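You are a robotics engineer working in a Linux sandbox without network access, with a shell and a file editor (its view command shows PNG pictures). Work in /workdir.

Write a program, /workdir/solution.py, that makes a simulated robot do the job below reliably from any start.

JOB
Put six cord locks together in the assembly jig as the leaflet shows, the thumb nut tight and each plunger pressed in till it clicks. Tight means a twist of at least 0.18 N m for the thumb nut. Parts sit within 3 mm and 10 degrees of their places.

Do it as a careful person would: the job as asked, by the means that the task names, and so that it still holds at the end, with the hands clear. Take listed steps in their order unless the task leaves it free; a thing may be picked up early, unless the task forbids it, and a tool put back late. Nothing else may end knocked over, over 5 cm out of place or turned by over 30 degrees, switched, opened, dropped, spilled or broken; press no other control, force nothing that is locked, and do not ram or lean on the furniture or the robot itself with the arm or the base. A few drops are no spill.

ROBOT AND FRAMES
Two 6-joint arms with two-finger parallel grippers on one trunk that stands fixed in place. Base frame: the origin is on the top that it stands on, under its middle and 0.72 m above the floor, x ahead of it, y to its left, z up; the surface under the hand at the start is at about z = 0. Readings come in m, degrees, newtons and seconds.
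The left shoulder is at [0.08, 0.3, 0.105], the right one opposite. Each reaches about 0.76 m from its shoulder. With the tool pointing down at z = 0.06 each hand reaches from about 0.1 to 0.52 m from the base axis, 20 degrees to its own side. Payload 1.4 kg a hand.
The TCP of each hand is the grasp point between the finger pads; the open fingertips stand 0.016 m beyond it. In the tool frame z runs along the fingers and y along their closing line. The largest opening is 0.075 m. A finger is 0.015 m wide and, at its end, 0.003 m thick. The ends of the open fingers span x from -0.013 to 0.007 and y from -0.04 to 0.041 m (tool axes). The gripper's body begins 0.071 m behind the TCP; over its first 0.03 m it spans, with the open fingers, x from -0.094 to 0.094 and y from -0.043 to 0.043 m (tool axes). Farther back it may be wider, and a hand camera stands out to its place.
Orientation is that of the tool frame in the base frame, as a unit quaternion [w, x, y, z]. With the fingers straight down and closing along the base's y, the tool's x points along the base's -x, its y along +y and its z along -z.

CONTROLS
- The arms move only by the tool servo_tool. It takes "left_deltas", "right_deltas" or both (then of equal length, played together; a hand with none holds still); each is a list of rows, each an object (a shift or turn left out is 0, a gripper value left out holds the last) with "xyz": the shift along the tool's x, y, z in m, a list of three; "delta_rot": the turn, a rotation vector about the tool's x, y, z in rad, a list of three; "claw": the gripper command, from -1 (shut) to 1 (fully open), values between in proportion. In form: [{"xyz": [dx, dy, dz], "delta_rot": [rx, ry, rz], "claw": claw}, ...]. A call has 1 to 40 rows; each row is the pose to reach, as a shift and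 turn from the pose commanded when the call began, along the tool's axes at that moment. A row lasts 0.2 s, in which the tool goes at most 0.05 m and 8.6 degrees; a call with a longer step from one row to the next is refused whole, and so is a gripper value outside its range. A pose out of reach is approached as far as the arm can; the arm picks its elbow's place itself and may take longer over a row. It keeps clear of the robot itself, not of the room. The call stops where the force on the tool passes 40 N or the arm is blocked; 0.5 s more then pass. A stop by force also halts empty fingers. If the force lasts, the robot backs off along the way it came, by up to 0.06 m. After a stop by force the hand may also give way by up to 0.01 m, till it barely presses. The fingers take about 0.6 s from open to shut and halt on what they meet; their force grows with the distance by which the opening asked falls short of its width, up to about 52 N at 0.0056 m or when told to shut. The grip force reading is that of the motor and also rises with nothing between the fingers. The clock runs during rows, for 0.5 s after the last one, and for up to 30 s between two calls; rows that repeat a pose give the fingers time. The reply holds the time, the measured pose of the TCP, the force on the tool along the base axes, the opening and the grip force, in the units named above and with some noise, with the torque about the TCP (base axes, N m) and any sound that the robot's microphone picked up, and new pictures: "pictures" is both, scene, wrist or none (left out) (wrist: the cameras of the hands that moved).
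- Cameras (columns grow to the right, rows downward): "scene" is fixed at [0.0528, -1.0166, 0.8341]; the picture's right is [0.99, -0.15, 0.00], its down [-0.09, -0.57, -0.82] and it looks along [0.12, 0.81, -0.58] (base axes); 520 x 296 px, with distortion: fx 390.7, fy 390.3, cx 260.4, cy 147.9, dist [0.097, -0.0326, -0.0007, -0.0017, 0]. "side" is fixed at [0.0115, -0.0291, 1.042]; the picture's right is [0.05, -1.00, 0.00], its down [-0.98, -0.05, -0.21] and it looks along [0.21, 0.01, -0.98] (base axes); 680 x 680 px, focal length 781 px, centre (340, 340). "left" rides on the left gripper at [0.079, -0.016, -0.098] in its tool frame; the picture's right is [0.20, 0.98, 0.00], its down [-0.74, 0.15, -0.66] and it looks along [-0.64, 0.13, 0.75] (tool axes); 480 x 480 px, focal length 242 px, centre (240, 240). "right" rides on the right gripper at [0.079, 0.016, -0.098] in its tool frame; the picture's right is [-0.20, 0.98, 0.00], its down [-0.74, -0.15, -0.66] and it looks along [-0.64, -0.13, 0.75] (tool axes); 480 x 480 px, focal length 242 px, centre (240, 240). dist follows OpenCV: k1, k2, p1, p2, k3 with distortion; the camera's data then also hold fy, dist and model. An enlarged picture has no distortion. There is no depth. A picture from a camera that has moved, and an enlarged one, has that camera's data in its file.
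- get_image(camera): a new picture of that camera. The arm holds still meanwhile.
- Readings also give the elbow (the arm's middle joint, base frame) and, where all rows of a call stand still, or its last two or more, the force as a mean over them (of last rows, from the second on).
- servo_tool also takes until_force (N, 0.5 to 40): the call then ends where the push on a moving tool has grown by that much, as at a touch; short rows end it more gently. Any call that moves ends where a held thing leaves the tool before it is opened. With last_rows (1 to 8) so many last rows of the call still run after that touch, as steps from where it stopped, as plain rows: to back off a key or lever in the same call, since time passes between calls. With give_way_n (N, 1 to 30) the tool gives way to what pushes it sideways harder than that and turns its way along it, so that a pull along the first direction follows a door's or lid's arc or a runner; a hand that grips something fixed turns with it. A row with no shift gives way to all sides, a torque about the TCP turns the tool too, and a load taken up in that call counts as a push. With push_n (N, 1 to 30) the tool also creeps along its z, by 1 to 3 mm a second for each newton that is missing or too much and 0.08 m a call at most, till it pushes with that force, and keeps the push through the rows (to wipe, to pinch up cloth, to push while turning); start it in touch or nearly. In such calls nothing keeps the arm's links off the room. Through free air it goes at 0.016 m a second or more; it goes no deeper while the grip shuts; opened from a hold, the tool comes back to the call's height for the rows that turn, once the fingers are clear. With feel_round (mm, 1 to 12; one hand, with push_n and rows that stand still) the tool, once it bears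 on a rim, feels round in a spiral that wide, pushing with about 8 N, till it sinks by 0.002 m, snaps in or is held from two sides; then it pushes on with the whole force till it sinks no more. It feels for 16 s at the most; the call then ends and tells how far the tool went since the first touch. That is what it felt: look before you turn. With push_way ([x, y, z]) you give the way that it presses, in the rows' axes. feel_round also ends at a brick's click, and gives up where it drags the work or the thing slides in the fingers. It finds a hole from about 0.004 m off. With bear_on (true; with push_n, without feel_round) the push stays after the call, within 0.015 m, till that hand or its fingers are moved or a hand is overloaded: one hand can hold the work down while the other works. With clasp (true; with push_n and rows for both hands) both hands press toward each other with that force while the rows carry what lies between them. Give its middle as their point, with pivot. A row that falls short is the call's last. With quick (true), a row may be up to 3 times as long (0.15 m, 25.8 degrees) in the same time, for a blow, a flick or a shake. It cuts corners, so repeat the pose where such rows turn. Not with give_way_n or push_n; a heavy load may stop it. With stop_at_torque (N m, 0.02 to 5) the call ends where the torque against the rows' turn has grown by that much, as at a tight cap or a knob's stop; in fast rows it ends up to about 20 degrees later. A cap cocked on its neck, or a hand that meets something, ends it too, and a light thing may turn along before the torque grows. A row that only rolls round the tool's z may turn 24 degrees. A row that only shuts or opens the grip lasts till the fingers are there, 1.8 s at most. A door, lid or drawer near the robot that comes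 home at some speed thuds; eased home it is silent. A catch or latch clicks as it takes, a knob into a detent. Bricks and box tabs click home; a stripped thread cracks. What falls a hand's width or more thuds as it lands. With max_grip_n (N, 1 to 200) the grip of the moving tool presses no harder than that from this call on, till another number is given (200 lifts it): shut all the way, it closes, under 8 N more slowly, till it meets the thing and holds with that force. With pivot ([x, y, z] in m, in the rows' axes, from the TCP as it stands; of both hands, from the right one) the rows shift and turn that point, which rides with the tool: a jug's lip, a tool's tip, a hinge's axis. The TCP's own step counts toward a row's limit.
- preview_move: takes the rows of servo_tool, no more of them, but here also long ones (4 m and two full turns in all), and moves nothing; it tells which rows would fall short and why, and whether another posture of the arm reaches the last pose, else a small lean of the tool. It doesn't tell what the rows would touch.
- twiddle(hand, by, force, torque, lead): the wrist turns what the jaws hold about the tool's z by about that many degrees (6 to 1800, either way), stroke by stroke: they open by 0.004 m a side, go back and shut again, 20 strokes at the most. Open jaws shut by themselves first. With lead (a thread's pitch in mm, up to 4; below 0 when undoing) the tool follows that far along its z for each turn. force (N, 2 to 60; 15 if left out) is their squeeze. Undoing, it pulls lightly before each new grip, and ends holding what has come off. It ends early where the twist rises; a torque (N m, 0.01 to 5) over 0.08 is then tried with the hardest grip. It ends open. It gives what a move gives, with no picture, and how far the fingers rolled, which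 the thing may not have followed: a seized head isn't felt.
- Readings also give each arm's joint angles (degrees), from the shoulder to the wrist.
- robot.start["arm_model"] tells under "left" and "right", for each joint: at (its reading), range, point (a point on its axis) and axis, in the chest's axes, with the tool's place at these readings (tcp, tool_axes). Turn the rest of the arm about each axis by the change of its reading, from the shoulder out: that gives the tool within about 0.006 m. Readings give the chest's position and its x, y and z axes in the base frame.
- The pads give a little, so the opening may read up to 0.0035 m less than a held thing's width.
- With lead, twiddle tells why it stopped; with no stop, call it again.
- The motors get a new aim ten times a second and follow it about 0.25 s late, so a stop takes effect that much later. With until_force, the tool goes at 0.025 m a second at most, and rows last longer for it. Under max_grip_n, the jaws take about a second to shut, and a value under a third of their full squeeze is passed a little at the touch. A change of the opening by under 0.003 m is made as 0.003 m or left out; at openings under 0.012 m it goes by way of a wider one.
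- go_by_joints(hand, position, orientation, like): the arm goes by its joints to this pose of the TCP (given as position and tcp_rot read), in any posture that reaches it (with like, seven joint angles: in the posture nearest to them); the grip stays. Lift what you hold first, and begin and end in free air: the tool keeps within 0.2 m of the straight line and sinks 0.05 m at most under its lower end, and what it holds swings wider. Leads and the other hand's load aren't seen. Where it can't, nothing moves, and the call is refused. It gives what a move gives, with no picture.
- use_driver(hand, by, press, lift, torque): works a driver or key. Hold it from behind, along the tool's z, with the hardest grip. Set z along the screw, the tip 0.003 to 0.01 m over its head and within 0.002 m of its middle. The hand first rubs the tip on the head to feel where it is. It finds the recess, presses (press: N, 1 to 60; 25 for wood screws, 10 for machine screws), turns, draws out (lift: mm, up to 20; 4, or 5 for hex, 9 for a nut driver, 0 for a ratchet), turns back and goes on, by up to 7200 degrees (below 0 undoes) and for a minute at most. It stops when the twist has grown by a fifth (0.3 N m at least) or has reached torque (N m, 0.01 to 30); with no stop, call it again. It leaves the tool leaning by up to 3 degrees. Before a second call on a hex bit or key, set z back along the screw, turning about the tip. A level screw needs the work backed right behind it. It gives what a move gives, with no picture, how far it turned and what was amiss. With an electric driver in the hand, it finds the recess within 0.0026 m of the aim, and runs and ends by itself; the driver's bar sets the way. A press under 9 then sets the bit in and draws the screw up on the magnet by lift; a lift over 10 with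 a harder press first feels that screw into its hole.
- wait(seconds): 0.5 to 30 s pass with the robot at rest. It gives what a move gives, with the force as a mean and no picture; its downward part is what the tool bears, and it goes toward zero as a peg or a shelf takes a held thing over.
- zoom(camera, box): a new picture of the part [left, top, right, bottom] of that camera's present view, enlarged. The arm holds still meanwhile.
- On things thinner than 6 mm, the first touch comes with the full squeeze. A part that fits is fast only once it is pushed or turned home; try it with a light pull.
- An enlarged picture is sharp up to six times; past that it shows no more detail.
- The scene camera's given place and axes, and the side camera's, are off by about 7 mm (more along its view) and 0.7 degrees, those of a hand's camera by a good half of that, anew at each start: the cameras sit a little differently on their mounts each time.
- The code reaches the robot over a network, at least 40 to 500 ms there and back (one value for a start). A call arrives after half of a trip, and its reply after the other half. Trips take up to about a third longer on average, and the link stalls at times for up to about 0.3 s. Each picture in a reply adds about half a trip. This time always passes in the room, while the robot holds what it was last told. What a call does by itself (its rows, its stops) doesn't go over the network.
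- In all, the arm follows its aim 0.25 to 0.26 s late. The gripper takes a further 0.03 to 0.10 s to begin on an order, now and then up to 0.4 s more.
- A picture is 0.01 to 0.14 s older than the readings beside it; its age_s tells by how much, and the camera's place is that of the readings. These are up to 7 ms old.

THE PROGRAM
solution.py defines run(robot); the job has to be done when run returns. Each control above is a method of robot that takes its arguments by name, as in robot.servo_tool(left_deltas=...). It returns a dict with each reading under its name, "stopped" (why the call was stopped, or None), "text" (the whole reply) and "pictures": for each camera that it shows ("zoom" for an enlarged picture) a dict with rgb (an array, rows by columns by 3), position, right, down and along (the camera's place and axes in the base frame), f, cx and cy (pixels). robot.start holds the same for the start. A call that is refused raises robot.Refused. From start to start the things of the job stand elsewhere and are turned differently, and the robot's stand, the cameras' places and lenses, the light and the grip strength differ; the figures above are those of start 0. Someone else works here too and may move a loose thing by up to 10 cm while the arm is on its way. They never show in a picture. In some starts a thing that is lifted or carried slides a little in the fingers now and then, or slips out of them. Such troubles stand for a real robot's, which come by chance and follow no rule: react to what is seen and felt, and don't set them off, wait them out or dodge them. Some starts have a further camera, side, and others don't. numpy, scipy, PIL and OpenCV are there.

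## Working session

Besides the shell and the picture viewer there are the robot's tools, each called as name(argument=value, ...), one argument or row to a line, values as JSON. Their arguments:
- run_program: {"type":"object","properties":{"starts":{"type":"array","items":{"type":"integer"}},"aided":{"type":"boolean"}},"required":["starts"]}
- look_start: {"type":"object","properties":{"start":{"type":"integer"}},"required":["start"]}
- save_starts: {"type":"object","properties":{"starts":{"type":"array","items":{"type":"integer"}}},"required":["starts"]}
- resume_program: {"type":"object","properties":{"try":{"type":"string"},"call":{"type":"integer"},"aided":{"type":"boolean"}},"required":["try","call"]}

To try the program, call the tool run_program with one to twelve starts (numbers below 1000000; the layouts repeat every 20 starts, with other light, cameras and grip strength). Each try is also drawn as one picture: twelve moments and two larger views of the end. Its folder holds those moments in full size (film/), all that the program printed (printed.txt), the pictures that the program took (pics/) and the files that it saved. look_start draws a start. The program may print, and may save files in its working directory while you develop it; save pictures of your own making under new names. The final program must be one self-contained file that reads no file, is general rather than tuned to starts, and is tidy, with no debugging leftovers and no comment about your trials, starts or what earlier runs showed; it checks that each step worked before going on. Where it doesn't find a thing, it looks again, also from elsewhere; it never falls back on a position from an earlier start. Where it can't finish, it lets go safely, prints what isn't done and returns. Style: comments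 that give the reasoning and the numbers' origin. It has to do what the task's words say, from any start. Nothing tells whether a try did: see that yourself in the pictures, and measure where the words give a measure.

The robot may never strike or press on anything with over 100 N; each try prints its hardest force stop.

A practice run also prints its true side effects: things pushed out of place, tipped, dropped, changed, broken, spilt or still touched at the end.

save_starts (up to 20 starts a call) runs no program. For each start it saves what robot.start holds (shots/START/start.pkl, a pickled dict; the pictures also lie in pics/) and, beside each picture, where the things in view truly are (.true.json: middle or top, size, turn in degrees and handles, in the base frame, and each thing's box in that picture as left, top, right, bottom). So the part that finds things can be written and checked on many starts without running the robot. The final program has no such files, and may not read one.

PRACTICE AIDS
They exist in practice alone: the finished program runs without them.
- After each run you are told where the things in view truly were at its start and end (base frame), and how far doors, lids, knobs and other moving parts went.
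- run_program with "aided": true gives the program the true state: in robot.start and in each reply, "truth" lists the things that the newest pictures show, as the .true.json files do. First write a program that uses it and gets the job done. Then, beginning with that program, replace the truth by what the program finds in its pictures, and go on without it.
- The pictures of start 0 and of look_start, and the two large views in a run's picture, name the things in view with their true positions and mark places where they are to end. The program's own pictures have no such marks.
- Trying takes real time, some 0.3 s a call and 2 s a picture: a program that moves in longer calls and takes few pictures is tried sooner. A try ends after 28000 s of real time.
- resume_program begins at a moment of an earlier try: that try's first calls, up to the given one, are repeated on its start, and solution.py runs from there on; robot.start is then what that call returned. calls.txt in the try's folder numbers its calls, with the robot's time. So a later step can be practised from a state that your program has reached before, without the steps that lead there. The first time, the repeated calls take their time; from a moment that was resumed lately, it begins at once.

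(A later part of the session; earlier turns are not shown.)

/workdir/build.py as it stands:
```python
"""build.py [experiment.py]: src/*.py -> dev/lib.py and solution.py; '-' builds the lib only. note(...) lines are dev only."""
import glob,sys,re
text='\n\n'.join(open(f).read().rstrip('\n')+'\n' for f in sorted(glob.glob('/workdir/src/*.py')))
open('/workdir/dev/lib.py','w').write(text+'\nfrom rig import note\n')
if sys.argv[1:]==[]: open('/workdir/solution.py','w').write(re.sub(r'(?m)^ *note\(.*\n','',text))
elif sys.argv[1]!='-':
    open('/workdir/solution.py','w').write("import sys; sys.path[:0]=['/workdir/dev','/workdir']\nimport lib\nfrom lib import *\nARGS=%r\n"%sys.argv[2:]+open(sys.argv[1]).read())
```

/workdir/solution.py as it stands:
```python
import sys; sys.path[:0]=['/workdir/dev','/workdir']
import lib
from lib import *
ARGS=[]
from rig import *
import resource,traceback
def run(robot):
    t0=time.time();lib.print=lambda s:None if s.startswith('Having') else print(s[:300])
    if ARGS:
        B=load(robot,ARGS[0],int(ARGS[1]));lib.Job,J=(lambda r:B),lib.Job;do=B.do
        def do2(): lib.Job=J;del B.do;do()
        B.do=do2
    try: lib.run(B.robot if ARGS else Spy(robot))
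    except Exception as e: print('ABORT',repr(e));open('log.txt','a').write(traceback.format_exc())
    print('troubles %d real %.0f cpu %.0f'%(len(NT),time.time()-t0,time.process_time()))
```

run_program(
  starts=[114004,225005,336008,447009,558016,669017,770018,881019,992014,103420,214521,325622],
)

```text
start 114004: the program ran to its end; ended at 2617 s after 1616 calls; force stops 0; side effects: none; picture: runs/053_start114004/film.png
truly, at the start (base frame, m): keeper bar middle [0.44, 0.248, 0.006], turned -90.0 degrees; cord lock ball middle [0.393, 0.165, 0.01], turned 54.0 degrees; cord lock ball middle [0.334, 0.474, 0.01], turned -109.0 degrees; cord lock ball middle [0.307, 0.106, 0.01], turned 22.0 degrees; small spring middle [0.488, 0.085, 0.005], turned -123.0 degrees; cord lock ball middle [0.139, 0.371, 0.01], turned 141.0 degrees; cord lock ball middle [0.436, 0.009, 0.009], turned 88.0 degrees; small spring middle [0.499, 0.128, 0.005], turned 173.0 degrees; cord lock ball middle [0.229, 0.051, 0.01], turned -14.0 degrees; thumb nut middle [0.465, -0.097, 0.008], turned 13.0 degrees; loose plunger middle [0.219, -0.059, 0.006], turned -73.0 degrees; loose plunger middle [0.165, -0.015, 0.006], turned 38.0 degrees; loose plunger middle [0.1, 0.147, 0.006], turned 109.0 degrees; loose plunger middle [0.492, 0.293, 0.006], turned -68.0 degrees; loose plunger middle [0.458, 0.072, 0.006], turned 44.0 degrees; loose plunger middle [0.283, -0.079, 0.006], turned 130.0 degrees
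truly, at the end (base frame, m): keeper bar middle [0.27, 0.123, 0.024], turned 90.0 degrees; cord lock ball middle [0.27, 0.164, 0.019], turned 90.0 degrees; cord lock ball middle [0.27, 0.017, 0.019], turned 90.0 degrees; cord lock ball middle [0.27, 0.082, 0.019], turned -89.0 degrees; cord lock ball middle [0.27, 0.196, 0.019], turned -90.0 degrees; cord lock ball middle [0.27, 0.228, 0.019], turned -91.0 degrees; cord lock ball middle [0.27, 0.05, 0.019], turned -90.0 degrees; thumb nut middle [0.27, 0.123, 0.038], turned -80.0 degrees; loose plunger middle [0.27, 0.05, 0.032], turned -90.0 degrees; loose plunger middle [0.27, 0.082, 0.032], turned 91.0 degrees; loose plunger middle [0.27, 0.228, 0.032], turned 90.0 degrees; loose plunger middle [0.27, 0.196, 0.032], turned 90.0 degrees; loose plunger middle [0.27, 0.164, 0.032], turned -90.0 degrees; loose plunger middle [0.27, 0.018, 0.032], turned 90.0 degrees; sample tube middle [0.245, -0.251, 0.033], turned -31.0 degrees; sample tube middle [0.311, -0.251, 0.033], turned 0.0 degrees
All six cord locks are put together.
troubles 5 real 2762 cpu 140

start 225005: the program ran to its end; ended at 812 s after 599 calls; force stops 0; side effects: none; picture: runs/053_start225005/film.png
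truly, at the start (base frame, m): keeper bar middle [0.431, 0.219, 0.006], turned -90.0 degrees; cord lock ball middle [0.199, 0.1, 0.01], turned 65.0 degrees; small spring middle [0.308, 0.186, 0.005], turned -15.0 degrees; cord lock ball middle [0.495, 0.066, 0.01], turned 85.0 degrees; small spring middle [0.193, -0.009, 0.005], turned 92.0 degrees; cord lock ball middle [0.197, 0.188, 0.01], turned -75.0 degrees; small spring middle [0.167, -0.125, 0.005], turned -74.0 degrees; cord lock ball middle [0.493, 0.161, 0.01], turned 41.0 degrees; cord lock ball middle [0.2, 0.282, 0.01], turned 54.0 degrees; small spring middle [0.233, 0.049, 0.005], turned 177.0 degrees; cord lock ball middle [0.323, -0.029, 0.01], turned -115.0 degrees; small spring middle [0.493, -0.083, 0.005], turned 76.0 degrees; thumb nut middle [0.195, 0.047, 0.008], turned 79.0 degrees; loose plunger middle [0.284, 0.26, 0.006], turned -178.0 degrees; loose plunger middle [0.218, -0.22, 0.006], turned 140.0 degrees; loose plunger middle [0.459, -0.127, 0.006], turned 100.0 degrees
truly, at the end (base frame, m): 
ABORT SystemError('time cap')
troubles 15 real 1020 cpu 61

start 336008: the program ran to its end; ended at 2008 s after 1211 calls; force stops 0; side effects: none; picture: runs/053_start336008/film.png
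truly, at the start (base frame, m): keeper bar middle [0.431, 0.173, 0.006], turned -94.0 degrees; cord lock ball middle [0.288, 0.272, 0.01], turned 92.0 degrees; cord lock ball middle [0.491, 0.153, 0.01], turned -6.0 degrees; cord lock ball middle [0.352, 0.294, 0.01], turned 133.0 degrees; small spring middle [0.48, 0.044, 0.005], turned -123.0 degrees; cord lock ball middle [0.323, -0.101, 0.01], turned 74.0 degrees; small spring middle [0.497, -0.021, 0.005], turned 152.0 degrees; cord lock ball middle [0.186, -0.143, 0.01], turned 135.0 degrees; small spring middle [0.496, -0.174, 0.005], turned -9.0 degrees; cord lock ball middle [0.307, 0.09, 0.01], turned -131.0 degrees; small spring middle [0.379, 0.036, 0.005], turned -39.0 degrees; thumb nut middle [0.109, -0.139, 0.008], turned 117.0 degrees; loose plunger middle [0.298, 0.202, 0.006], turned 172.0 degrees; loose plunger middle [0.453, 0.008, 0.006], turned -166.0 degrees; loose plunger middle [0.247, -0.168, 0.006], turned -1.0 degrees; loose plunger middle [0.187, 0.035, 0.006], turned -120.0 degrees
truly, at the end (base frame, m): keeper bar middle [0.27, 0.023, 0.024], turned 90.0 degrees; cord lock ball middle [0.27, 0.128, 0.019], turned -91.0 degrees; cord lock ball middle [0.27, -0.018, 0.019], turned -90.0 degrees; cord lock ball middle [0.27, 0.096, 0.019], turned 91.0 degrees; small spring middle [0.27, 0.095, 0.016], turned 55.0 degrees; cord lock ball middle [0.27, -0.082, 0.019], turned 91.0 degrees; small spring middle [0.27, -0.05, 0.016], turned 91.0 degrees; cord lock ball middle [0.27, -0.05, 0.019], turned -90.0 degrees; small spring middle [0.27, 0.127, 0.016], turned 5.0 degrees; cord lock ball middle [0.27, 0.064, 0.019], turned 91.0 degrees; small spring middle [0.27, 0.062, 0.016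], turned -40.0 degrees; thumb nut middle [0.27, 0.023, 0.038], turned 141.0 degrees; loose plunger middle [0.27, 0.128, 0.032], turned 89.0 degrees; loose plunger middle [0.27, -0.018, 0.032], turned 90.0 degrees; loose plunger middle [0.27, -0.082, 0.032], turned 93.0 degrees; loose plunger middle [0.27, 0.096, 0.032], turned 91.0 degrees
All six cord locks are put together.
troubles 0 real 2195 cpu 100

start 447009: the program ran to its end; ended at 1741 s after 1186 calls; force stops 0; side effects: none; picture: runs/053_start447009/film.png
truly, at the start (base frame, m): keeper bar middle [0.44, 0.248, 0.006], turned -90.0 degrees; cord lock ball middle [0.196, 0.238, 0.01], turned -35.0 degrees; small spring middle [0.32, 0.239, 0.005], turned 78.0 degrees; cord lock ball middle [0.194, 0.315, 0.01], turned 47.0 degrees; cord lock ball middle [0.24, 0.382, 0.01], turned -103.0 degrees; small spring middle [0.439, -0.128, 0.005], turned 19.0 degrees; cord lock ball middle [0.398, 0.152, 0.01], turned 90.0 degrees; cord lock ball middle [0.222, -0.119, 0.01], turned -174.0 degrees; cord lock ball middle [0.493, 0.204, 0.01], turned -42.0 degrees; thumb nut middle [0.456, 0.041, 0.008], turned 157.0 degrees; loose plunger middle [0.397, 0.241, 0.006], turned 51.0 degrees; loose plunger middle [0.329, 0.136, 0.006], turned 27.0 degrees; loose plunger middle [0.304, -0.001, 0.006], turned 82.0 degrees; loose plunger middle [0.22, -0.005, 0.006], turned -53.0 degrees; loose plunger middle [0.32, 0.175, 0.006], turned 117.0 degrees; loose plunger middle [0.513, -0.134, 0.006], turned -179.0 degrees
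truly, at the end (base frame, m): keeper bar middle [0.27, 0.122, 0.024], turned 90.0 degrees; cord lock ball middle [0.27, 0.227, 0.019], turned -90.0 degrees; cord lock ball middle [0.27, 0.195, 0.019], turned -91.0 degrees; cord lock ball middle [0.27, 0.081, 0.019], turned 90.0 degrees; cord lock ball middle [0.27, 0.163, 0.019], turned 89.0 degrees; cord lock ball middle [0.27, 0.017, 0.019], turned -90.0 degrees; cord lock ball middle [0.27, 0.049, 0.019], turned -90.0 degrees; thumb nut middle [0.27, 0.123, 0.038], turned -25.0 degrees; loose plunger middle [0.27, 0.163, 0.032], turned 89.0 degrees; loose plunger middle [0.27, 0.195, 0.032], turned 88.0 degrees; loose plunger middle [0.27, 0.017, 0.032], turned 90.0 degrees; loose plunger middle [0.27, 0.049, 0.032], turned -89.0 degrees; loose plunger middle [0.27, 0.227, 0.032], turned 90.0 degrees; loose plunger middle [0.27, 0.081, 0.032], turned -90.0 degrees; sample tube middle [0.245, -0.251, 0.033], turned -31.0 degrees; sample tube middle [0.311, -0.251, 0.033], turned 0.0 degrees
All six cord locks are put together.
troubles 0 real 1968 cpu 99

start 558016: the program ran to its end; ended at 1987 s after 1306 calls; force stops 0; side effects: none; picture: runs/053_start558016/film.png
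truly, at the start (base frame, m): keeper bar middle [0.44, 0.148, 0.006], turned -90.0 degrees; cord lock ball middle [0.312, 0.209, 0.01], turned 114.0 degrees; small spring middle [0.497, -0.193, 0.005], turned 39.0 degrees; cord lock ball middle [0.413, 0.321, 0.01], turned 140.0 degrees; small spring middle [0.447, -0.179, 0.005], turned -103.0 degrees; cord lock ball middle [0.225, 0.077, 0.01], turned -161.0 degrees; small spring middle [0.309, -0.202, 0.005], turned -97.0 degrees; cord lock ball middle [0.344, 0.021, 0.01], turned -24.0 degrees; small spring middle [0.314, -0.063, 0.005], turned 29.0 degrees; cord lock ball middle [0.451, -0.035, 0.01], turned -170.0 degrees; small spring middle [0.213, -0.153, 0.005], turned -157.0 degrees; cord lock ball middle [0.158, 0.049, 0.01], turned -89.0 degrees; small spring middle [0.282, -0.124, 0.01], turned 163.0 degrees; thumb nut middle [0.153, -0.172, 0.008], turned -83.0 degrees; loose plunger middle [0.261, 0.28, 0.006], turned 160.0 degrees; loose plunger middle [0.2, -0.042, 0.006], turned 131.0 degrees
truly, at the end (base frame, m): keeper bar middle [0.271, 0.022, 0.024], turned 90.0 degrees; cord lock ball middle [0.27, 0.127, 0.019], turned 90.0 degrees; small spring middle [0.271, 0.094, 0.016], turned 41.0 degrees; cord lock ball middle [0.27, -0.083, 0.019], turned 89.0 degrees; small spring middle [0.271, 0.064, 0.016], turned -135.0 degrees; cord lock ball middle [0.27, 0.095, 0.019], turned -92.0 degrees; small spring middle [0.27, -0.083, 0.016], turned -130.0 degrees; cord lock ball middle [0.27, 0.063, 0.019], turned -90.0 degrees; small spring middle [0.27, -0.051, 0.016], turned 115.0 degrees; cord lock ball middle [0.27, -0.051, 0.019], turned -90.0 degrees; small spring middle [0.27, 0.126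, 0.016], turned -8.0 degrees; cord lock ball middle [0.27, -0.019, 0.019], turned -89.0 degrees; small spring middle [0.271, -0.019, 0.016], turned 30.0 degrees; thumb nut middle [0.27, 0.022, 0.038], turned -25.0 degrees; loose plunger middle [0.27, 0.127, 0.032], turned 90.0 degrees; loose plunger middle [0.27, -0.083, 0.032], turned -92.0 degrees
All six cord locks are put together.
troubles 1 real 2175 cpu 119

start 669017: the program ran to its end; ended at 2111 s after 1306 calls; force stops 0; side effects: none; picture: runs/053_start669017/film.png
truly, at the start (base frame, m): keeper bar middle [0.439, 0.17, 0.006], turned -88.0 degrees; cord lock ball middle [0.21, 0.06, 0.01], turned 50.0 degrees; small spring middle [0.297, 0.208, 0.005], turned -107.0 degrees; cord lock ball middle [0.233, 0.23, 0.01], turned 80.0 degrees; small spring middle [0.483, 0.098, 0.005], turned -51.0 degrees; small spring middle [0.519, -0.226, 0.005], turned -87.0 degrees; cord lock ball middle [0.317, 0.072, 0.01], turned 95.0 degrees; small spring middle [0.303, 0.007, 0.005], turned 1.0 degrees; cord lock ball middle [0.204, 0.114, 0.01], turned 130.0 degrees; cord lock ball middle [0.143, -0.075, 0.01], turned 57.0 degrees; small spring middle [0.399, 0.006, 0.004], turned -7.0 degrees; thumb nut middle [0.145, -0.155, 0.008], turned -116.0 degrees; loose plunger middle [0.347, 0.032, 0.006], turned 140.0 degrees; loose plunger middle [0.472, -0.093, 0.006], turned 161.0 degrees; loose plunger middle [0.473, -0.19, 0.006], turned -117.0 degrees; loose plunger middle [0.499, 0.176, 0.006], turned 176.0 degrees
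truly, at the end (base frame, m): keeper bar middle [0.27, 0.023, 0.024], turned 90.0 degrees; cord lock ball middle [0.27, 0.064, 0.019], turned 89.0 degrees; small spring middle [0.27, 0.127, 0.016], turned 85.0 degrees; cord lock ball middle [0.27, -0.018, 0.019], turned -91.0 degrees; small spring middle [0.271, 0.095, 0.016], turned 129.0 degrees; cord lock ball middle [0.27, -0.05, 0.019], turned 90.0 degrees; small spring middle [0.271, 0.063, 0.016], turned -109.0 degrees; cord lock ball middle [0.27, 0.128, 0.019], turned 90.0 degrees; small spring middle [0.27, -0.019, 0.016], turned -89.0 degrees; cord lock ball middle [0.27, 0.096, 0.019], turned 89.0 degrees; cord lock ball middle [0.27, -0.082, 0.019], turned 92.0 degrees; small spring middle [0.271, -0.081, 0.016], turned 79.0 degrees; thumb nut middle [0.27, 0.023, 0.038], turned -88.0 degrees; loose plunger middle [0.27, 0.128, 0.032], turned 89.0 degrees; loose plunger middle [0.27, 0.064, 0.032], turned -91.0 degrees; loose plunger middle [0.27, -0.082, 0.032], turned -88.0 degrees
All six cord locks are put together.
troubles 2 real 2373 cpu 119

start 770018: the program ran to its end; ended at 2123 s after 1416 calls; force stops 0; side effects: none; picture: runs/053_start770018/film.png
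truly, at the start (base frame, m): keeper bar middle [0.403, 0.134, 0.006], turned 89.0 degrees; cord lock ball middle [0.182, 0.362, 0.01], turned 91.0 degrees; small spring middle [0.331, 0.183, 0.01], turned -65.0 degrees; cord lock ball middle [0.13, 0.212, 0.01], turned 100.0 degrees; cord lock ball middle [0.325, 0.077, 0.009], turned -5.0 degrees; cord lock ball middle [0.433, -0.125, 0.01], turned -52.0 degrees; cord lock ball middle [0.425, -0.044, 0.01], turned -11.0 degrees; cord lock ball middle [0.257, 0.059, 0.01], turned -58.0 degrees; thumb nut middle [0.21, -0.173, 0.008], turned -43.0 degrees; loose plunger middle [0.446, 0.199, 0.006], turned -111.0 degrees; loose plunger middle [0.102, -0.105, 0.006], turned -123.0 degrees; loose plunger middle [0.149, 0.155, 0.006], turned 94.0 degrees; loose plunger middle [0.134, -0.035, 0.006], turned 85.0 degrees; loose plunger middle [0.393, -0.159, 0.006], turned 24.0 degrees; loose plunger middle [0.164, -0.09, 0.006], turned -19.0 degrees; sample tube middle [0.393, -0.3, 0.033], turned 94.0 degrees
truly, at the end (base frame, m): keeper bar middle [0.22, 0.073, 0.024], turned 90.0 degrees; cord lock ball middle [0.22, 0.032, 0.019], turned -90.0 degrees; cord lock ball middle [0.22, 0.178, 0.019], turned 90.0 degrees; cord lock ball middle [0.22, 0.146, 0.019], turned 90.0 degrees; cord lock ball middle [0.22, 0.0, 0.019], turned -90.0 degrees; cord lock ball middle [0.22, -0.032, 0.019], turned 90.0 degrees; cord lock ball middle [0.22, 0.114, 0.019], turned -87.0 degrees; thumb nut middle [0.22, 0.072, 0.038], turned -31.0 degrees; loose plunger middle [0.22, 0.146, 0.032], turned 90.0 degrees; loose plunger middle [0.22, 0.0, 0.032], turned -90.0 degrees; loose plunger middle [0.22, 0.178, 0.032], turned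 90.0 degrees; loose plunger middle [0.22, -0.032, 0.032], turned -90.0 degrees; loose plunger middle [0.22, 0.032, 0.032], turned 90.0 degrees; loose plunger middle [0.22, 0.114, 0.032], turned -87.0 degrees; sample tube middle [0.261, -0.301, 0.033], turned 0.0 degrees; sample tube middle [0.327, -0.301, 0.033], turned -125.0 degrees
All six cord locks are put together.
troubles 1 real 2314 cpu 116

start 881019: the program ran to its end; ended at 1961 s after 1350 calls; force stops 0; side effects: none; picture: runs/053_start881019/film.png
truly, at the start (base frame, m): keeper bar middle [0.419, 0.113, 0.006], turned -92.0 degrees; cord lock ball middle [0.488, -0.126, 0.01], turned 115.0 degrees; small spring middle [0.479, 0.02, 0.005], turned -12.0 degrees; cord lock ball middle [0.159, 0.04, 0.01], turned -174.0 degrees; cord lock ball middle [0.323, -0.156, 0.01], turned -102.0 degrees; small spring middle [0.396, -0.074, 0.005], turned -110.0 degrees; cord lock ball middle [0.247, 0.223, 0.01], turned 14.0 degrees; small spring middle [0.302, -0.267, 0.005], turned 90.0 degrees; cord lock ball middle [0.268, -0.264, 0.01], turned 0.0 degrees; small spring middle [0.135, -0.152, 0.005], turned 175.0 degrees; cord lock ball middle [0.441, -0.076, 0.01], turned -111.0 degrees; small spring middle [0.329, -0.317, 0.005], turned 174.0 degrees; thumb nut middle [0.23, -0.189, 0.008], turned -105.0 degrees; loose plunger middle [0.488, -0.201, 0.006], turned -130.0 degrees; loose plunger middle [0.179, -0.326, 0.006], turned 171.0 degrees; loose plunger middle [0.31, -0.202, 0.006], turned -176.0 degrees
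truly, at the end (base frame, m): keeper bar middle [0.269, -0.078, 0.024], turned -90.0 degrees; cord lock ball middle [0.27, -0.119, 0.019], turned 90.0 degrees; small spring middle [0.27, -0.004, 0.016], turned 59.0 degrees; cord lock ball middle [0.27, -0.005, 0.019], turned 92.0 degrees; cord lock ball middle [0.27, -0.151, 0.019], turned -90.0 degrees; small spring middle [0.27, -0.037, 0.016], turned -163.0 degrees; cord lock ball middle [0.27, 0.027, 0.019], turned -90.0 degrees; small spring middle [0.27, -0.184, 0.016], turned 75.0 degrees; cord lock ball middle [0.27, -0.183, 0.019], turned 89.0 degrees; small spring middle [0.27, -0.15, 0.016], turned -159.0 degrees; cord lock ball middle [0.27, -0.036, 0.019], turned -91.0 degrees; thumb nut middle [0.27, -0.078, 0.038], turned -12.0 degrees; loose plunger middle [0.27, -0.151, 0.032], turned -90.0 degrees; loose plunger middle [0.27, -0.005, 0.032], turned -88.0 degrees; loose plunger middle [0.27, 0.027, 0.032], turned -89.0 degrees; loose plunger middle [0.27, -0.036, 0.032], turned 89.0 degrees
All six cord locks are put together.
troubles 2 real 2241 cpu 107

start 992014: the program ran to its end; ended at 1972 s after 1386 calls; force stops 0; side effects: none; picture: runs/053_start992014/film.png
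truly, at the start (base frame, m): keeper bar middle [0.438, 0.184, 0.006], turned -89.0 degrees; cord lock ball middle [0.49, 0.199, 0.01], turned 130.0 degrees; small spring middle [0.1, -0.053, 0.005], turned -144.0 degrees; cord lock ball middle [0.387, 0.033, 0.01], turned 85.0 degrees; small spring middle [0.474, -0.097, 0.005], turned 37.0 degrees; cord lock ball middle [0.241, 0.244, 0.01], turned 178.0 degrees; small spring middle [0.054, -0.126, 0.005], turned -53.0 degrees; cord lock ball middle [0.16, -0.01, 0.01], turned 82.0 degrees; small spring middle [0.208, 0.173, 0.005], turned 72.0 degrees; cord lock ball middle [0.495, 0.074, 0.01], turned 149.0 degrees; small spring middle [0.277, -0.124, 0.01], turned -23.0 degrees; cord lock ball middle [0.297, 0.259, 0.01], turned -169.0 degrees; small spring middle [0.212, -0.086, 0.005], turned -5.0 degrees; thumb nut middle [0.134, -0.144, 0.008], turned 137.0 degrees; loose plunger middle [0.309, -0.03, 0.006], turned 162.0 degrees; loose plunger middle [0.47, -0.185, 0.006], turned -9.0 degrees
truly, at the end (base frame, m): keeper bar middle [0.27, 0.022, 0.024], turned 90.0 degrees; cord lock ball middle [0.27, -0.083, 0.019], turned 90.0 degrees; small spring middle [0.271, -0.017, 0.016], turned 106.0 degrees; cord lock ball middle [0.27, 0.063, 0.019], turned 90.0 degrees; cord lock ball middle [0.27, 0.095, 0.019], turned 90.0 degrees; small spring middle [0.27, 0.096, 0.016], turned -161.0 degrees; cord lock ball middle [0.27, -0.019, 0.019], turned 90.0 degrees; small spring middle [0.27, 0.127, 0.016], turned -3.0 degrees; cord lock ball middle [0.27, -0.051, 0.019], turned 89.0 degrees; small spring middle [0.271, -0.05, 0.016], turned 156.0 degrees; cord lock ball middle [0.27, 0.127, 0.019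], turned 89.0 degrees; small spring middle [0.271, -0.083, 0.016], turned -75.0 degrees; thumb nut middle [0.27, 0.023, 0.038], turned 151.0 degrees; loose plunger middle [0.27, 0.063, 0.032], turned -90.0 degrees; loose plunger middle [0.27, -0.083, 0.032], turned -89.0 degrees; loose plunger middle [0.27, -0.019, 0.032], turned -90.0 degrees
All six cord locks are put together.
troubles 1 real 2246 cpu 111

start 103420: the program ran to its end; ended at 1883 s after 1349 calls; force stops 0; side effects: none; picture: runs/053_start103420/film.png
truly, at the start (base frame, m): keeper bar middle [0.39, 0.098, 0.006], turned -90.0 degrees; cord lock ball middle [0.442, 0.092, 0.01], turned -42.0 degrees; small spring middle [0.445, 0.021, 0.005], turned -56.0 degrees; cord lock ball middle [0.205, 0.182, 0.01], turned 73.0 degrees; small spring middle [0.33, 0.102, 0.01], turned -83.0 degrees; cord lock ball middle [0.233, 0.309, 0.01], turned 35.0 degrees; small spring middle [0.467, -0.262, 0.005], turned -94.0 degrees; cord lock ball middle [0.191, 0.134, 0.009], turned 77.0 degrees; small spring middle [0.154, 0.041, 0.005], turned -142.0 degrees; cord lock ball middle [0.337, -0.031, 0.01], turned -153.0 degrees; small spring middle [0.172, -0.201, 0.005], turned -19.0 degrees; cord lock ball middle [0.394, -0.177, 0.01], turned -115.0 degrees; small spring middle [0.255, -0.165, 0.005], turned 121.0 degrees; thumb nut middle [0.242, -0.21, 0.008], turned 103.0 degrees; loose plunger middle [0.148, 0.219, 0.006], turned -16.0 degrees; loose plunger middle [0.264, -0.024, 0.006], turned 167.0 degrees
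truly, at the end (base frame, m): keeper bar middle [0.219, -0.028, 0.024], turned -90.0 degrees; cord lock ball middle [0.22, -0.101, 0.019], turned -91.0 degrees; small spring middle [0.219, 0.013, 0.016], turned -20.0 degrees; cord lock ball middle [0.22, 0.045, 0.019], turned 89.0 degrees; small spring middle [0.22, 0.077, 0.016], turned -43.0 degrees; cord lock ball middle [0.22, 0.078, 0.019], turned -90.0 degrees; small spring middle [0.22, -0.069, 0.016], turned 85.0 degrees; cord lock ball middle [0.22, 0.013, 0.019], turned 89.0 degrees; small spring middle [0.22, 0.046, 0.016], turned -137.0 degrees; cord lock ball middle [0.22, -0.069, 0.019], turned -90.0 degrees; small spring middle [0.22, -0.101, 0.016], turned 106.0 degrees; cord lock ball middle [0.22, -0.133, 0.019], turned -90.0 degrees; small spring middle [0.22, -0.134, 0.016], turned -135.0 degrees; thumb nut middle [0.22, -0.028, 0.038], turned -179.0 degrees; loose plunger middle [0.22, 0.045, 0.032], turned 87.0 degrees; loose plunger middle [0.22, 0.078, 0.032], turned -90.0 degrees
All six cord locks are put together.
troubles 0 real 2138 cpu 123

start 214521: the program ran to its end; ended at 2727 s after 1546 calls; force stops 0; side effects: none; picture: runs/053_start214521/film.png
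truly, at the start (base frame, m): keeper bar middle [0.389, 0.211, 0.006], turned -93.0 degrees; cord lock ball middle [0.259, 0.164, 0.01], turned 113.0 degrees; small spring middle [0.34, 0.144, 0.005], turned 58.0 degrees; cord lock ball middle [0.229, 0.436, 0.01], turned -37.0 degrees; cord lock ball middle [0.419, -0.084, 0.01], turned 97.0 degrees; cord lock ball middle [0.201, 0.306, 0.01], turned -63.0 degrees; small spring middle [0.105, -0.171, 0.005], turned -156.0 degrees; cord lock ball middle [0.414, 0.012, 0.01], turned -132.0 degrees; small spring middle [0.447, 0.176, 0.005], turned 165.0 degrees; cord lock ball middle [0.409, -0.031, 0.01], turned -67.0 degrees; thumb nut middle [0.232, -0.116, 0.008], turned -80.0 degrees; loose plunger middle [0.317, -0.202, 0.006], turned 110.0 degrees; loose plunger middle [0.44, -0.144, 0.006], turned 19.0 degrees; loose plunger middle [0.129, 0.041, 0.006], turned -63.0 degrees; loose plunger middle [0.306, 0.084, 0.006], turned -178.0 degrees; loose plunger middle [0.449, -0.211, 0.006], turned -87.0 degrees
truly, at the end (base frame, m): keeper bar middle [0.22, 0.072, 0.024], turned 90.0 degrees; cord lock ball middle [0.22, 0.177, 0.019], turned 90.0 degrees; small spring middle [0.22, 0.146, 0.016], turned -74.0 degrees; cord lock ball middle [0.22, 0.113, 0.019], turned -89.0 degrees; cord lock ball middle [0.22, 0.031, 0.019], turned 90.0 degrees; cord lock ball middle [0.22, 0.145, 0.019], turned -89.0 degrees; small spring middle [0.22, 0.0, 0.016], turned -110.0 degrees; cord lock ball middle [0.22, -0.001, 0.019], turned -90.0 degrees; cord lock ball middle [0.22, -0.033, 0.019], turned 90.0 degrees; thumb nut middle [0.22, 0.072, 0.038], turned -1.0 degrees; loose plunger middle [0.326, -0.212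, 0.006], turned 83.0 degrees; loose plunger middle [0.22, -0.033, 0.032], turned 90.0 degrees; loose plunger middle [0.22, 0.145, 0.032], turned -88.0 degrees; loose plunger middle [0.22, 0.177, 0.032], turned 90.0 degrees; loose plunger middle [0.22, -0.001, 0.032], turned -91.0 degrees; loose plunger middle [0.22, 0.113, 0.032], turned -89.0 degrees
ABORT SystemError('time cap')
troubles 4 real 2836 cpu 183

start 325622: the program ran to its end; ended at 2454 s after 1507 calls; force stops 0; side effects: none; picture: runs/053_start325622/film.png
truly, at the start (base frame, m): keeper bar middle [0.462, 0.114, 0.006], turned -96.0 degrees; cord lock ball middle [0.331, 0.308, 0.01], turned -6.0 degrees; small spring middle [0.499, -0.184, 0.005], turned 24.0 degrees; cord lock ball middle [0.419, 0.317, 0.01], turned -26.0 degrees; cord lock ball middle [0.225, 0.009, 0.01], turned -60.0 degrees; cord lock ball middle [0.312, -0.071, 0.01], turned -101.0 degrees; cord lock ball middle [0.177, 0.234, 0.01], turned -104.0 degrees; small spring middle [0.479, -0.088, 0.005], turned 140.0 degrees; cord lock ball middle [0.22, 0.128, 0.01], turned -86.0 degrees; thumb nut middle [0.129, -0.107, 0.008], turned 111.0 degrees; loose plunger middle [0.335, 0.027, 0.006], turned 1.0 degrees; loose plunger middle [0.259, -0.225, 0.006], turned 145.0 degrees; loose plunger middle [0.127, -0.168, 0.006], turned -128.0 degrees; loose plunger middle [0.212, -0.032, 0.006], turned -7.0 degrees; loose plunger middle [0.459, -0.131, 0.006], turned 45.0 degrees; loose plunger middle [0.162, -0.24, 0.006], turned 1.0 degrees
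truly, at the end (base frame, m): keeper bar middle [0.27, 0.022, 0.024], turned 90.0 degrees; cord lock ball middle [0.27, 0.063, 0.019], turned -91.0 degrees; cord lock ball middle [0.27, 0.127, 0.019], turned -93.0 degrees; cord lock ball middle [0.27, -0.019, 0.019], turned -91.0 degrees; cord lock ball middle [0.27, -0.083, 0.019], turned -91.0 degrees; cord lock ball middle [0.27, -0.051, 0.019], turned 88.0 degrees; cord lock ball middle [0.27, 0.095, 0.019], turned -90.0 degrees; thumb nut middle [0.27, 0.023, 0.038], turned -76.0 degrees; loose plunger middle [0.27, 0.127, 0.032], turned 87.0 degrees; loose plunger middle [0.27, -0.019, 0.032], turned -90.0 degrees; loose plunger middle [0.27, -0.083, 0.032], turned -92.0 degrees; loose plunger middle [0.27, 0.095, 0.032], turned -90.0 degrees; loose plunger middle [0.27, 0.063, 0.032], turned -91.0 degrees; loose plunger middle [0.27, -0.051, 0.032], turned 90.0 degrees; sample tube middle [0.245, -0.351, 0.033], turned -31.0 degrees; sample tube middle [0.245, -0.282, 0.033], turned 141.0 degrees
All six cord locks are put together.
troubles 1 real 2623 cpu 112
```

```bash
cd /workdir && python3 build.py && for d in runs/053_*; do echo $d; grep TROUBLE $d/log.txt | cut -c1-200; done; du -sh runs/0[0-3]* | sort -h | tail -3; du -shc runs/0[0-3]* | tail -1
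```

```text
runs/053_start103420
runs/053_start114004
257 TROUBLE the ball isn't where it was
622 TROUBLE a part has slipped out of the right hand
728 TROUBLE the thumb nut doesn't go in
766 TROUBLE the thumb nut doesn't go in
1062 TROUBLE a part has slipped out of the left hand
runs/053_start214521
953 TROUBLE a part has slipped out of the right hand
970 TROUBLE the fingers don't have the plunger
1061 TROUBLE the right arm can't get there
1330 TROUBLE no hand can get at the plunger
runs/053_start225005
430 TROUBLE a part has slipped out of the left hand
437 TROUBLE the thumb nut isn't where it was
447 TROUBLE the thumb nut isn't where it was
453 TROUBLE the thumb nut isn't where it was
460 TROUBLE the thumb nut isn't where it was
469 TROUBLE the thumb nut isn't where it was
476 TROUBLE the thumb nut isn't where it was
484 TROUBLE the thumb nut isn't where it was
491 TROUBLE the thumb nut isn't where it was
516 TROUBLE the thumb nut hasn't stayed as it was put
528 TROUBLE the thumb nut isn't where it was
553 TROUBLE the thumb nut hasn't stayed as it was put
563 TROUBLE the thumb nut isn't where it was
593 TROUBLE the thumb nut hasn't stayed as it was put
599 TROUBLE the thumb nut isn't where it was
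runs/053_start325622
491 TROUBLE a part has slipped out of the left hand
runs/053_start336008
runs/053_start447009
runs/053_start558016
571 TROUBLE the spring isn't where it was
runs/053_start669017
363 TROUBLE the thumb nut doesn't go in
401 TROUBLE the thumb nut doesn't go in
runs/053_start770018
1217 TROUBLE a part has slipped out of the right hand
runs/053_start881019
403 TROUBLE the thumb nut isn't where it was
1332 TROUBLE the left arm can't get there
runs/053_start992014
344 TROUBLE the ball has slid in the fingers
308M	runs/035_start211
326M	runs/034_start204
328M	runs/033_start203
8.8G	total
```

```bash
cd /workdir && W=170 ./lg 053_start225005 405 600 'lag' | head -130; cat dev/vv.py; cat src/h_parts.py
```

```text
430 inspect [211. -1. 0.] 0.00 ('thumb nut', ([208.91, -1.89, 8. ]), (0.0), np.float64(0.46))
430 TROUBLE a part has slipped out of the left hand
430 move thumb nut [208.91 -1.89 8. ] 3.64 left True [0. -0. 1.]
433 track 0.91 0.28 [1.87 0.56 -0.12]
437 inspect [208.91 -1.89 8. ] 0.00 ('thumb nut', ([208.08, -3.14, 8. ]), (0.0), np.float64(0.54))
437 TROUBLE the thumb nut isn't where it was
437 move thumb nut [208.08 -3.14 8. ] 3.99 left True [-0. 0. 1.]
442 track 0.86 0.31 [0.82 -0.47 0. ]
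444 track 0.87 0.30 [-1.28 -0.66 -0.09]
447 inspect [208.91 -3.61 8. ] 0.00 ('thumb nut', ([210.27, -1.03, 8. ]), (0.0), np.float64(0.45))
447 TROUBLE the thumb nut isn't where it was
447 move thumb nut [210.27 -1.03 8. ] 4.06 left True [-0. 0. 1.]
450 track 0.89 0.30 [-3.35 -2.3 -0.26]
453 inspect [210.27 -1.03 8. ] 0.00 ('thumb nut', ([210.39, -1.17, 8. ]), (0.0), np.float64(0.49))
453 TROUBLE the thumb nut isn't where it was
453 move thumb nut [210.39 -1.17 8. ] 4.03 left True [0. 0. 1.]
457 track 0.91 0.24 [0.48 -0.39 -0.02]
460 inspect [210.39 -1.17 8. ] 0.00 ('thumb nut', ([207.56, -3.29, 8. ]), (0.0), np.float64(0.48))
460 TROUBLE the thumb nut isn't where it was
460 move thumb nut [207.56 -3.29 8. ] 5.87 left True [-0. 0. 1.]
464 track 0.86 0.32 [0.07 1.8 0.01]
466 track 0.86 0.28 [-0.05 0.14 -0. ]
469 inspect [207.63 -1.5 8.01] 0.00 ('thumb nut', ([210.77, -1.15, 8. ]), (0.0), np.float64(0.46))
469 TROUBLE the thumb nut isn't where it was
469 move thumb nut [210.77 -1.15 8. ] 10.28 left False [0. 0. 1.]
473 track 0.83 0.29 [-0.38 0.73 -0.04]
476 inspect [210.77 -1.15 8. ] 0.00 ('thumb nut', ([208.26, -3. , 8. ]), (0.0), np.float64(0.54))
476 TROUBLE the thumb nut isn't where it was
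476 move thumb nut [208.26 -3. 8. ] 9.77 left False [0. 0. 1.]
481 track 0.82 0.29 [-0.76 0.15 -0.07]
484 inspect [208.26 -3. 8. ] 0.00 ('thumb nut', ([210.54, -1.03, 8. ]), (0.0), np.float64(0.51))
484 TROUBLE the thumb nut isn't where it was
484 move thumb nut [210.54 -1.03 8. ] 6.19 right True [0. 0. 1.]
488 track 0.86 0.24 [-2.67 -0.31 -0.15]
491 inspect [210.54 -1.03 8. ] 0.00 ('thumb nut', ([210.93, -1.02, 8. ]), (179.0), np.float64(0.55))
491 TROUBLE the thumb nut isn't where it was
491 move thumb nut [210.93 -1.02 8. ] 9.95 left False [0. -0. -1.]
496 track 0.92 0.50 [-1.94 -1.97 0.2 ]
498 track 0.93 0.52 [-0.1 0.07 0. ]
504 track 0.93 0.43 [-0.26 -0.37 0.04]
504 down [0.1 0.5 -0.02]
508 hold 24.40 0.50 [0.63 0.26 0.06] [0. -0. -0.]
516 inspect [159.99 60.8 8.49] 0.00 ('thumb nut', ([160.07, 61.47, 8. ]), (0.0), np.float64(0.44))
516 TROUBLE the thumb nut hasn't stayed as it was put
516 move thumb nut [160.07 61.47 8. ] 4.35 right True [0. 0. 1.]
523 track 0.90 0.29 [0.5 -0.34 -0.04]
528 inspect [160.07 61.47 8. ] 0.00 ('thumb nut', ([158.33, 62.33, 8. ]), (179.0), np.float64(0.53))
528 TROUBLE the thumb nut isn't where it was
528 move thumb nut [158.33 62.33 8. ] 9.13 left False [-0. -0. -1.]
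534 track 0.92 0.57 [0.67 -1.98 0.12]
536 track 0.93 0.63 [-0.38 -0.12 -0.02]
539 track 0.93 0.58 [1.32 0.65 0.07]
541 track 0.93 0.49 [-0.18 -0.24 -0. ]
541 down [0.41 -0.32 -0.5 ]
545 hold 25.00 0.55 [-0.18 0.24 -0.01] [0. -0. -0.]
553 inspect [179.21 169.51 8.86] 0.00 ('thumb nut', ([179.35, 170.56, 8. ]), (0.0), np.float64(0.51))
553 TROUBLE the thumb nut hasn't stayed as it was put
553 move thumb nut [179.35 170.56 8. ] 3.58 left True [0. 0. 1.]
558 track 0.90 0.28 [-2.84 -1.74 -0.22]
563 inspect [179.35 170.56 8. ] 0.00 ('thumb nut', ([179.19, 170.58, 8. ]), (179.0), np.float64(0.49))
563 TROUBLE the thumb nut isn't where it was
563 move thumb nut [179.19 170.58 8. ] 9.38 left False [0. -0. -1.]
568 track 0.89 0.41 [-0.74 0.1 -0.01]
571 track 0.90 0.44 [-0.69 -0.66 -0.04]
576 track 0.90 0.39 [0.87 0.72 0.05]
579 track 0.89 0.36 [-0.21 0.04 -0. ]
579 down [0.21 -0.44 0.02]
585 hold 25.00 0.61 [-0.18 0.38 -0.06] [-0.01 -0. -0. ]
593 inspect [249.15 219.92 8.58] 0.00 ('thumb nut', ([250.44, 220.79, 8. ]), (0.0), np.float64(0.45))
593 TROUBLE the thumb nut hasn't stayed as it was put
593 move thumb nut [250.44 220.79 8. ] 5.06 left True [0. 0. 1.]
596 track 0.90 0.29 [-2.87 -2.45 -0.22]
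599 inspect [250.44 220.79 8. ] 0.00 ('thumb nut', ([250.17, 220.22, 8. ]), (179.0), np.float64(0.53))
599 TROUBLE the thumb nut isn't where it was
599 move thumb nut [250.17 220.22 8. ] 9.18 left False [0. 0. -1.]
from d import *
import sys
run=sys.argv[1];ims=[]
for n in sys.argv[2].split(','):
    for f in sorted(glob.glob(f'/workdir/runs/{run}/v/{n if "*" in n else "%04d_*"%int(n)}.jpg')): ims.append(cv2.imread(f)[...,::-1])
show(ims,int(sys.argv[3]) if len(sys.argv)>3 else 4,int(sys.argv[4]) if len(sys.argv)>4 else 360,.8)
# ---------------------------------------------------------------------------------------------
# Telling parts apart in a close-up, and finding how they lie
# ---------------------------------------------------------------------------------------------

SHRINK = 3      # silhouettes are compared at a third of the picture's size
UNSEEN = (.4, 0, 0)     # cues that count neither for a part nor against it
COIL = np.vstack([circle(*ring, 100) for ring in zip(*grid([2.8, 3.1, 3.35], np.linspace(-4.7, 4.7, 36)))])


def orientations(yaw_step, yaw_range, *rests):
    yaws = turn(Z, np.arange(0, yaw_range, yaw_step) * DEG)
    return [yaw @ turn(Y, tilt * DEG) @ turn(Z, spin * DEG) for tilt, spin in rests for yaw in yaws]


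# The ways in which each part can lie, as tilt and spin about its own axis. A ball stops anywhere.
WAYS_TO_LIE = {
    BALL: orientations(15, 180, (0, 0), (180, 0))
    + orientations(24, 360, *itertools.product((60, 90, 120, 150), (0, 45, 90, 135))),
    PLUNGER: orientations(12, 360, (84, 0), (79, 90)) + orientations(20, 180, (0, 0), (180, 0)),
    SPRING: orientations(1, 1, (0, 0)) + orientations(6, 180, (90, 0)),
    NUT: orientations(1, 1, (0, 0), (180, 0)) + orientations(15, 360, (50, 0), (90, 0))}


def shrunk(image):
    return cv2.resize(image.astype(np.float32), None, fx=1 / SHRINK, fy=1 / SHRINK,
                      interpolation=cv2.INTER_AREA)


def cues(view, shape, point):
    """What the silhouettes are compared with. The first layer is near 1 where the picture looks like
    this kind of part. For a spring the others give the way the wire runs, else the dark holes."""
    red, blue, light = view.tints(1.5)
    body, clear = ramp(red - blue, .5, .7), view.open_part(.3) > 0
    if shape is SPRING:     # steel takes on any colour, but its wire makes a fine pattern
        scale = view.scale(point)
        sharp = view.tints(.12 * scale)[2]
        fine = sharp - smooth(sharp, .3 * scale)
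        grey = ramp(smooth(red - blue / 3, .3 * scale), .02, .08)
        over_bar = ramp(smooth(blueness(view), 2 * scale), .05, .2) * ramp(smooth(light, .3 * scale), -1, -.6)
        body = (ramp(smooth(np.minimum(abs(fine), .06), .22 * scale), .015, .03) * (1 - body)
                * np.maximum(grey, over_bar))
        down, right = np.gradient(fine)
        grain = (right + 1j * down) ** 2
        strength = body / (smooth(abs(grain), .25 * scale) + 1e-9)
        layers = [body] + [strength * smooth(part, .25 * scale) for part in (grain.real, grain.imag)]
    else:
        if shape is not NUT:
            body = ramp(blue - np.maximum(red, 0) / 2, .08, .18) * ramp(blue - red, .85, .7)
            body = np.maximum(body, ramp(light, -1.3, -1.8))
        usual = np.percentile(np.r_[light[(body > .5) & clear], -1], 60)
        gaps = cv2.morphologyEx(body, cv2.MORPH_CLOSE, np.ones((int(7 * view.scale(point)) | 1,) * 2)) - body
        layers = [body, np.maximum(ramp(light - usual, -.4, -.9), gaps), 0 * body]
    return shrunk(np.where(clear[..., None], np.dstack(layers), UNSEEN))


def stencil(view, shape, place):
    """The weights that score the cues for a part in this pose, and the corner of their box."""
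    outlines = [pixels for _, pixels in shape.outlines(view, place)]
    width = int(1.5 * view.scale(origin(place)) / SHRINK + .5)
    corner = np.floor(np.vstack(outlines).min(0) / SHRINK) - width
    size = (np.ceil(np.vstack(outlines).max(0) / SHRINK) + width + 1 - corner).astype(int)[::-1]

    def filled(polygons):
        layer = np.zeros(size * SHRINK, np.uint8)
        for polygon in polygons:
            cv2.fillConvexPoly(layer, (polygon - corner * SHRINK).round().astype(np.int32), 1)
        return shrunk(layer)

    body = filled(outlines)
    band = cv2.dilate(body, disc(width)) - body
    if shape is SPRING:
        wire = carry(place, COIL)
        order = np.argsort(-length(wire - origin(view.camera)))     # near turns hide far ones
        normals = view.normals(wire, np.cross(place[:3, 2], wire - origin(place))) @ [1, 1j]
        columns, rows = ((view.pixels(wire) + .5) / SHRINK - corner).astype(int)[order].T
        grain = np.zeros(size, complex)
        grain[rows, columns] = normals[order] ** 2
        weights = np.dstack([abs(grain), grain.real, grain.imag]) * [.4, .7, .7] / abs(grain).sum()
    else:
        holes = filled([view.pixels(carry(place, rim)) for rim in shape.open_mouths(view, place, .05)])
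        weights = np.dstack([body - holes, 2 * holes - body * (shape is BALL), 0 * body]) / body.sum()
    weights[..., 0] -= band / band.sum() * (.4 if shape is SPRING else .7)
    return weights.astype(np.float32), corner


def along_sight(view, shape, place, expected, doubt):
    """A picture tells no depth. This puts a part on its line of sight where its middle is nearest
    to the expected one; the doubt about that is so many times greater sideways than in height."""
    middle = carry(place, shape.middle)[0]
    sight = unit(middle - origin(view.camera))
    weighted = sight * [1, 1, doubt ** 2]
    return shift(sight * (weighted @ (expected - middle)) / (weighted @ sight)) @ place


def match(view, shape, places, reach, doubt, ranked=True):
    """Slides each pose's silhouette over the picture, by so many mm at most.
    Returns (score, pose), best first; a good match scores about 0.8."""
    point, found = carry(places[0], shape.middle)[0], []
    layers, steps = cues(view, shape, point), int(reach * view.scale(point) / SHRINK)
    for place in places:
        weights, corner = stencil(view, shape, place)
        window = cv2.warpAffine(layers, np.c_[np.eye(2), steps - corner],
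                                np.add(weights.shape[1::-1], 2 * steps), borderValue=UNSEEN)
        _, score, _, at = cv2.minMaxLoc(cv2.matchTemplate(window, weights, cv2.TM_CCORR))
        middle = carry(place, shape.middle)[0]
        slide = view.camera[:3, :2] @ np.subtract(at, steps) * SHRINK / view.scale(middle)
        found.append((score, along_sight(view, shape, shift(slide) @ place, middle, doubt)))
        if ranked and found[0][0] < .15:   # nothing of the kind is there, however it lies
            break
    return sorted(found, key=lambda entry: -entry[0] * ranked)


def refine(view, shape, place, spread, doubt, axes=np.eye(3)):
    """Moves a pose till the part's edges lie on the picture's. The spread tells how far it may
    turn about the axes (degrees). Returns the share of edges that fit, and the pose."""
    middle = carry(place, shape.middle)[0]
    pivot, scale = pose(axes, middle), view.scale(middle)
    local, sight = inverse(pivot) @ place, unit(middle - origin(view.camera))
    weighted = sight * [1, 1, doubt ** 2]
    sideways = np.eye(3) - np.outer(sight, weighted) / (weighted @ sight) * (shape is not BAR)

    def changed(six):
        return shift(sideways @ six[3:]) @ pivot @ nudge(six * [1, 1, 1, 0, 0, 0]) @ local

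    red, blue, light = view.tints(1)
    tints = np.dstack([red, blue, light])
    outside = np.hypot(red, blue - .4) + light / 2      # rises from navy to all that lies around
    if shape is NUT:
        outside = blue - red
    elif shape is BAR:
        outside = (view.rgb[..., 0].astype(np.float32) - view.rgb[..., 2]) / 200
    clear, change = view.open_part(.8), np.zeros(6)
    for reach in np.geomspace(max(1.2 * scale, 8), max(.3 * scale, 2), 5):
        points, normals, outer = shape.edges(view, place)
        pixels = view.pixels(carry(place, points))
        offsets, rise = steepest_rise(outside, pixels, normals, reach)
        offsets += .15 * scale * (shape is not BAR)     # a round part's rim mirrors what is behind it
        if not outer.all():
            face = np.median(sample(tints, pixels + .8 * scale * normals)[~outer], 0)
            # The nut's bore mirrors any colour; in a ball only what is darker than its face is a hole.
            unlike = length(tints - face) if shape is NUT else np.maximum(face[2] - light, -.1)
            inner = steepest_rise(np.exp(-unlike), pixels, normals, reach)
            offsets, rise = np.where(outer, (offsets, rise), inner)
        seen, shown = pixels + offsets[:, None] * normals, sample(clear, pixels) == 1
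        good = shown & (rise > .02)

        def misfits(six):
            pixels = view.pixels(carry(changed(six), points))
            return ((pixels - seen) * normals).sum(1)[good] / (reach / 3)

        change = solve(misfits, change, np.zeros(6), np.r_[np.multiply(spread, DEG), 5, 5, 5])
        place = changed(change)
    return (abs(misfits(change)) < 2).sum() / max(shown.sum(), 30), place


def laid_down(shape, turns, point, floor):
    """The part in these orientations with its middle over the point, resting on that floor."""
    lowest = (turns[:, 2, :3] @ shape.points.T).min(1)
    return shift(np.c_[point[:2] - carry(turns, shape.middle)[:, 0, :2], floor - lowest]) @ turns


def refine_any_spin(view, shape, place, *limits):
    """A plunger's head hides most of its stem, so its spin is tried all round."""
    spins = np.arange(-80, 90, 20) if shape is PLUNGER else np.zeros(1)
    fits = [refine(view, shape, start, *limits) for start in place @ turn(Z, spins * DEG)]
    return fits[np.argmax([share for share, _ in fits] - abs(spins) ** .3 / 50)]


def settled(view, shape, place, doubt):
    """Refines the pose of a part that rests on something level."""
    if shape is SPRING:     # it has no clean outline
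        return .7, place
    if shape is BALL:
        share, place = refine(view, shape, place, [10, 10, 20], doubt)
        up = max((place[:3, 2], place[:3, 1], -place[:3, 1]), key=lambda axis: axis[2])
        if up[2] < np.cos(10 * DEG):
            return share, place
        # It stands on its foot or lies on a flat.
        place = turn(unit(np.cross(up, Z)), np.arccos(min(up[2], 1)), origin(place)) @ place
    fit = refine_any_spin if abs(place[2, 2]) > .9 else refine
    return fit(view, shape, place, [.01, .01, .01 if shape is NUT else 20], doubt)


def recognise(view, point, floor, shapes, reach, credible):
    """The shape and pose of the part that lies near a point, and the share of its edges that fit."""
    found = [(score, shape, place) for shape in shapes for score, place
             in match(view, shape, laid_down(shape, np.array(WAYS_TO_LIE[shape]), point, floor), reach, 30)
             if score > .6 and credible(view, shape, place)]        # other things score 0.5 at most
    found.sort(key=lambda entry: -entry[0])
    best, best_score = (None, None, 0), 0
    for score, shape, place in found[:12]:
        if score > found[0][0] - .05:
            share, place = settled(view, shape, place, 30)
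            if score + share / 2 > best_score:
                best, best_score = (shape, place, share), score + share / 2
    return best


def crossing(views, points):
    """Where the lines of sight to these points come closest; if in doubt, near the points."""
    sights = unit(points - np.array([origin(view.camera) for view in views]))
    weights = 1.02 * np.eye(3) - sights[:, :, None] * sights[:, None]
    return np.linalg.solve(weights.sum(0), np.einsum('nij,nj->i', weights, points))


def rolled_ball(views, point):
    """The pose of a ball that lies anyhow. One view may show just a sliver of a hole, so thousands
    of orientations are tried on views from all sides: first by the holes, then by the outline too."""
    turns, scores = pose(Rotation.random(20000, random_state=0).as_matrix()), 0
    middles = np.array([origin(match(view, GLOBE, [shift(point)], 8, 1)[0][1]) for view in views])
    for view, middle in zip(views, middles):
        dark, places = cues(view, BALL, middle)[..., 1], shift(middle) @ turns
        for rim, weight in zip(BALL.mouths, (2, 1, 1)):
            centre = rim.mean(0)
            facing = turns[:, :3, :3] @ unit(centre) @ unit(origin(view.camera) - middle)
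            within, around = (sample(dark, view.pixels(carry(places, centre + (rim[::3] - centre) * size))
                                     / SHRINK).mean(1) for size in (.6, 1.4))
            scores += weight * np.maximum(facing, 0) * (within - around - .3)
    turns = turns[np.argsort(-scores)[:200]]
    for _ in range(2):
        places = shift(crossing(views, middles)) @ turns
        fits = [match(view, BALL, places, 4, 1, ranked=False) for view in views]
        best = np.argsort(-np.sum([[score for score, _ in fit] for fit in fits], 0))[:40]
        turns, middles = turns[best], np.array([origin(fit[best[0]][1]) for fit in fits])
    return shift(crossing(views, middles)) @ turns[0]


def coil_contrast(view, ball):
    """How clearly the top turn of a spring shows as a bright ring deep in a ball's socket."""
    x, y = grid(np.arange(-2.4, 2.5, .2), np.arange(-1.2, 1.3, .2))
    rings = np.array([circle(radius, 2) for radius in (3.15, 1.2, 3.9)])
    rings = rings[:, None] + np.c_[x, y, 0 * x][:, None]
    sight = carry(inverse(ball), origin(view.camera))[0]
    shown = (abs(rings[2] + (COLLAR - 2) * sight / sight[2])[..., :2] < SOCKET).all(-1)
    light = view.tints(.12 * view.scale(origin(ball)))[2]
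    wire, inside, outside = sample(light, view.pixels(carry(ball, rings)))
    contrast = np.clip(wire - np.maximum(np.median(inside, 1)[:, None], outside), -.5, .5)
    return ((contrast * shown).sum(1) / np.maximum(shown.sum(1), 20)).max()


def head_height(view, plunger):
    """How high a plunger's lower end stands, by how much of the blue bar its head hides, and how
    clearly the head's rim shows."""
    heights = np.arange(18, 33, .25)
    places = shift(np.outer(heights - plunger[2, 3], Z)) @ plunger
    inside, outside = (sample(blueness(view), view.pixels(carry(places, circle(radius, 19.6))))
                       for radius in (5.7, 7))
    contrast = gaussian_filter1d((outside - inside).mean(1), 2)
    return heights[contrast.argmax()], contrast.max()
```

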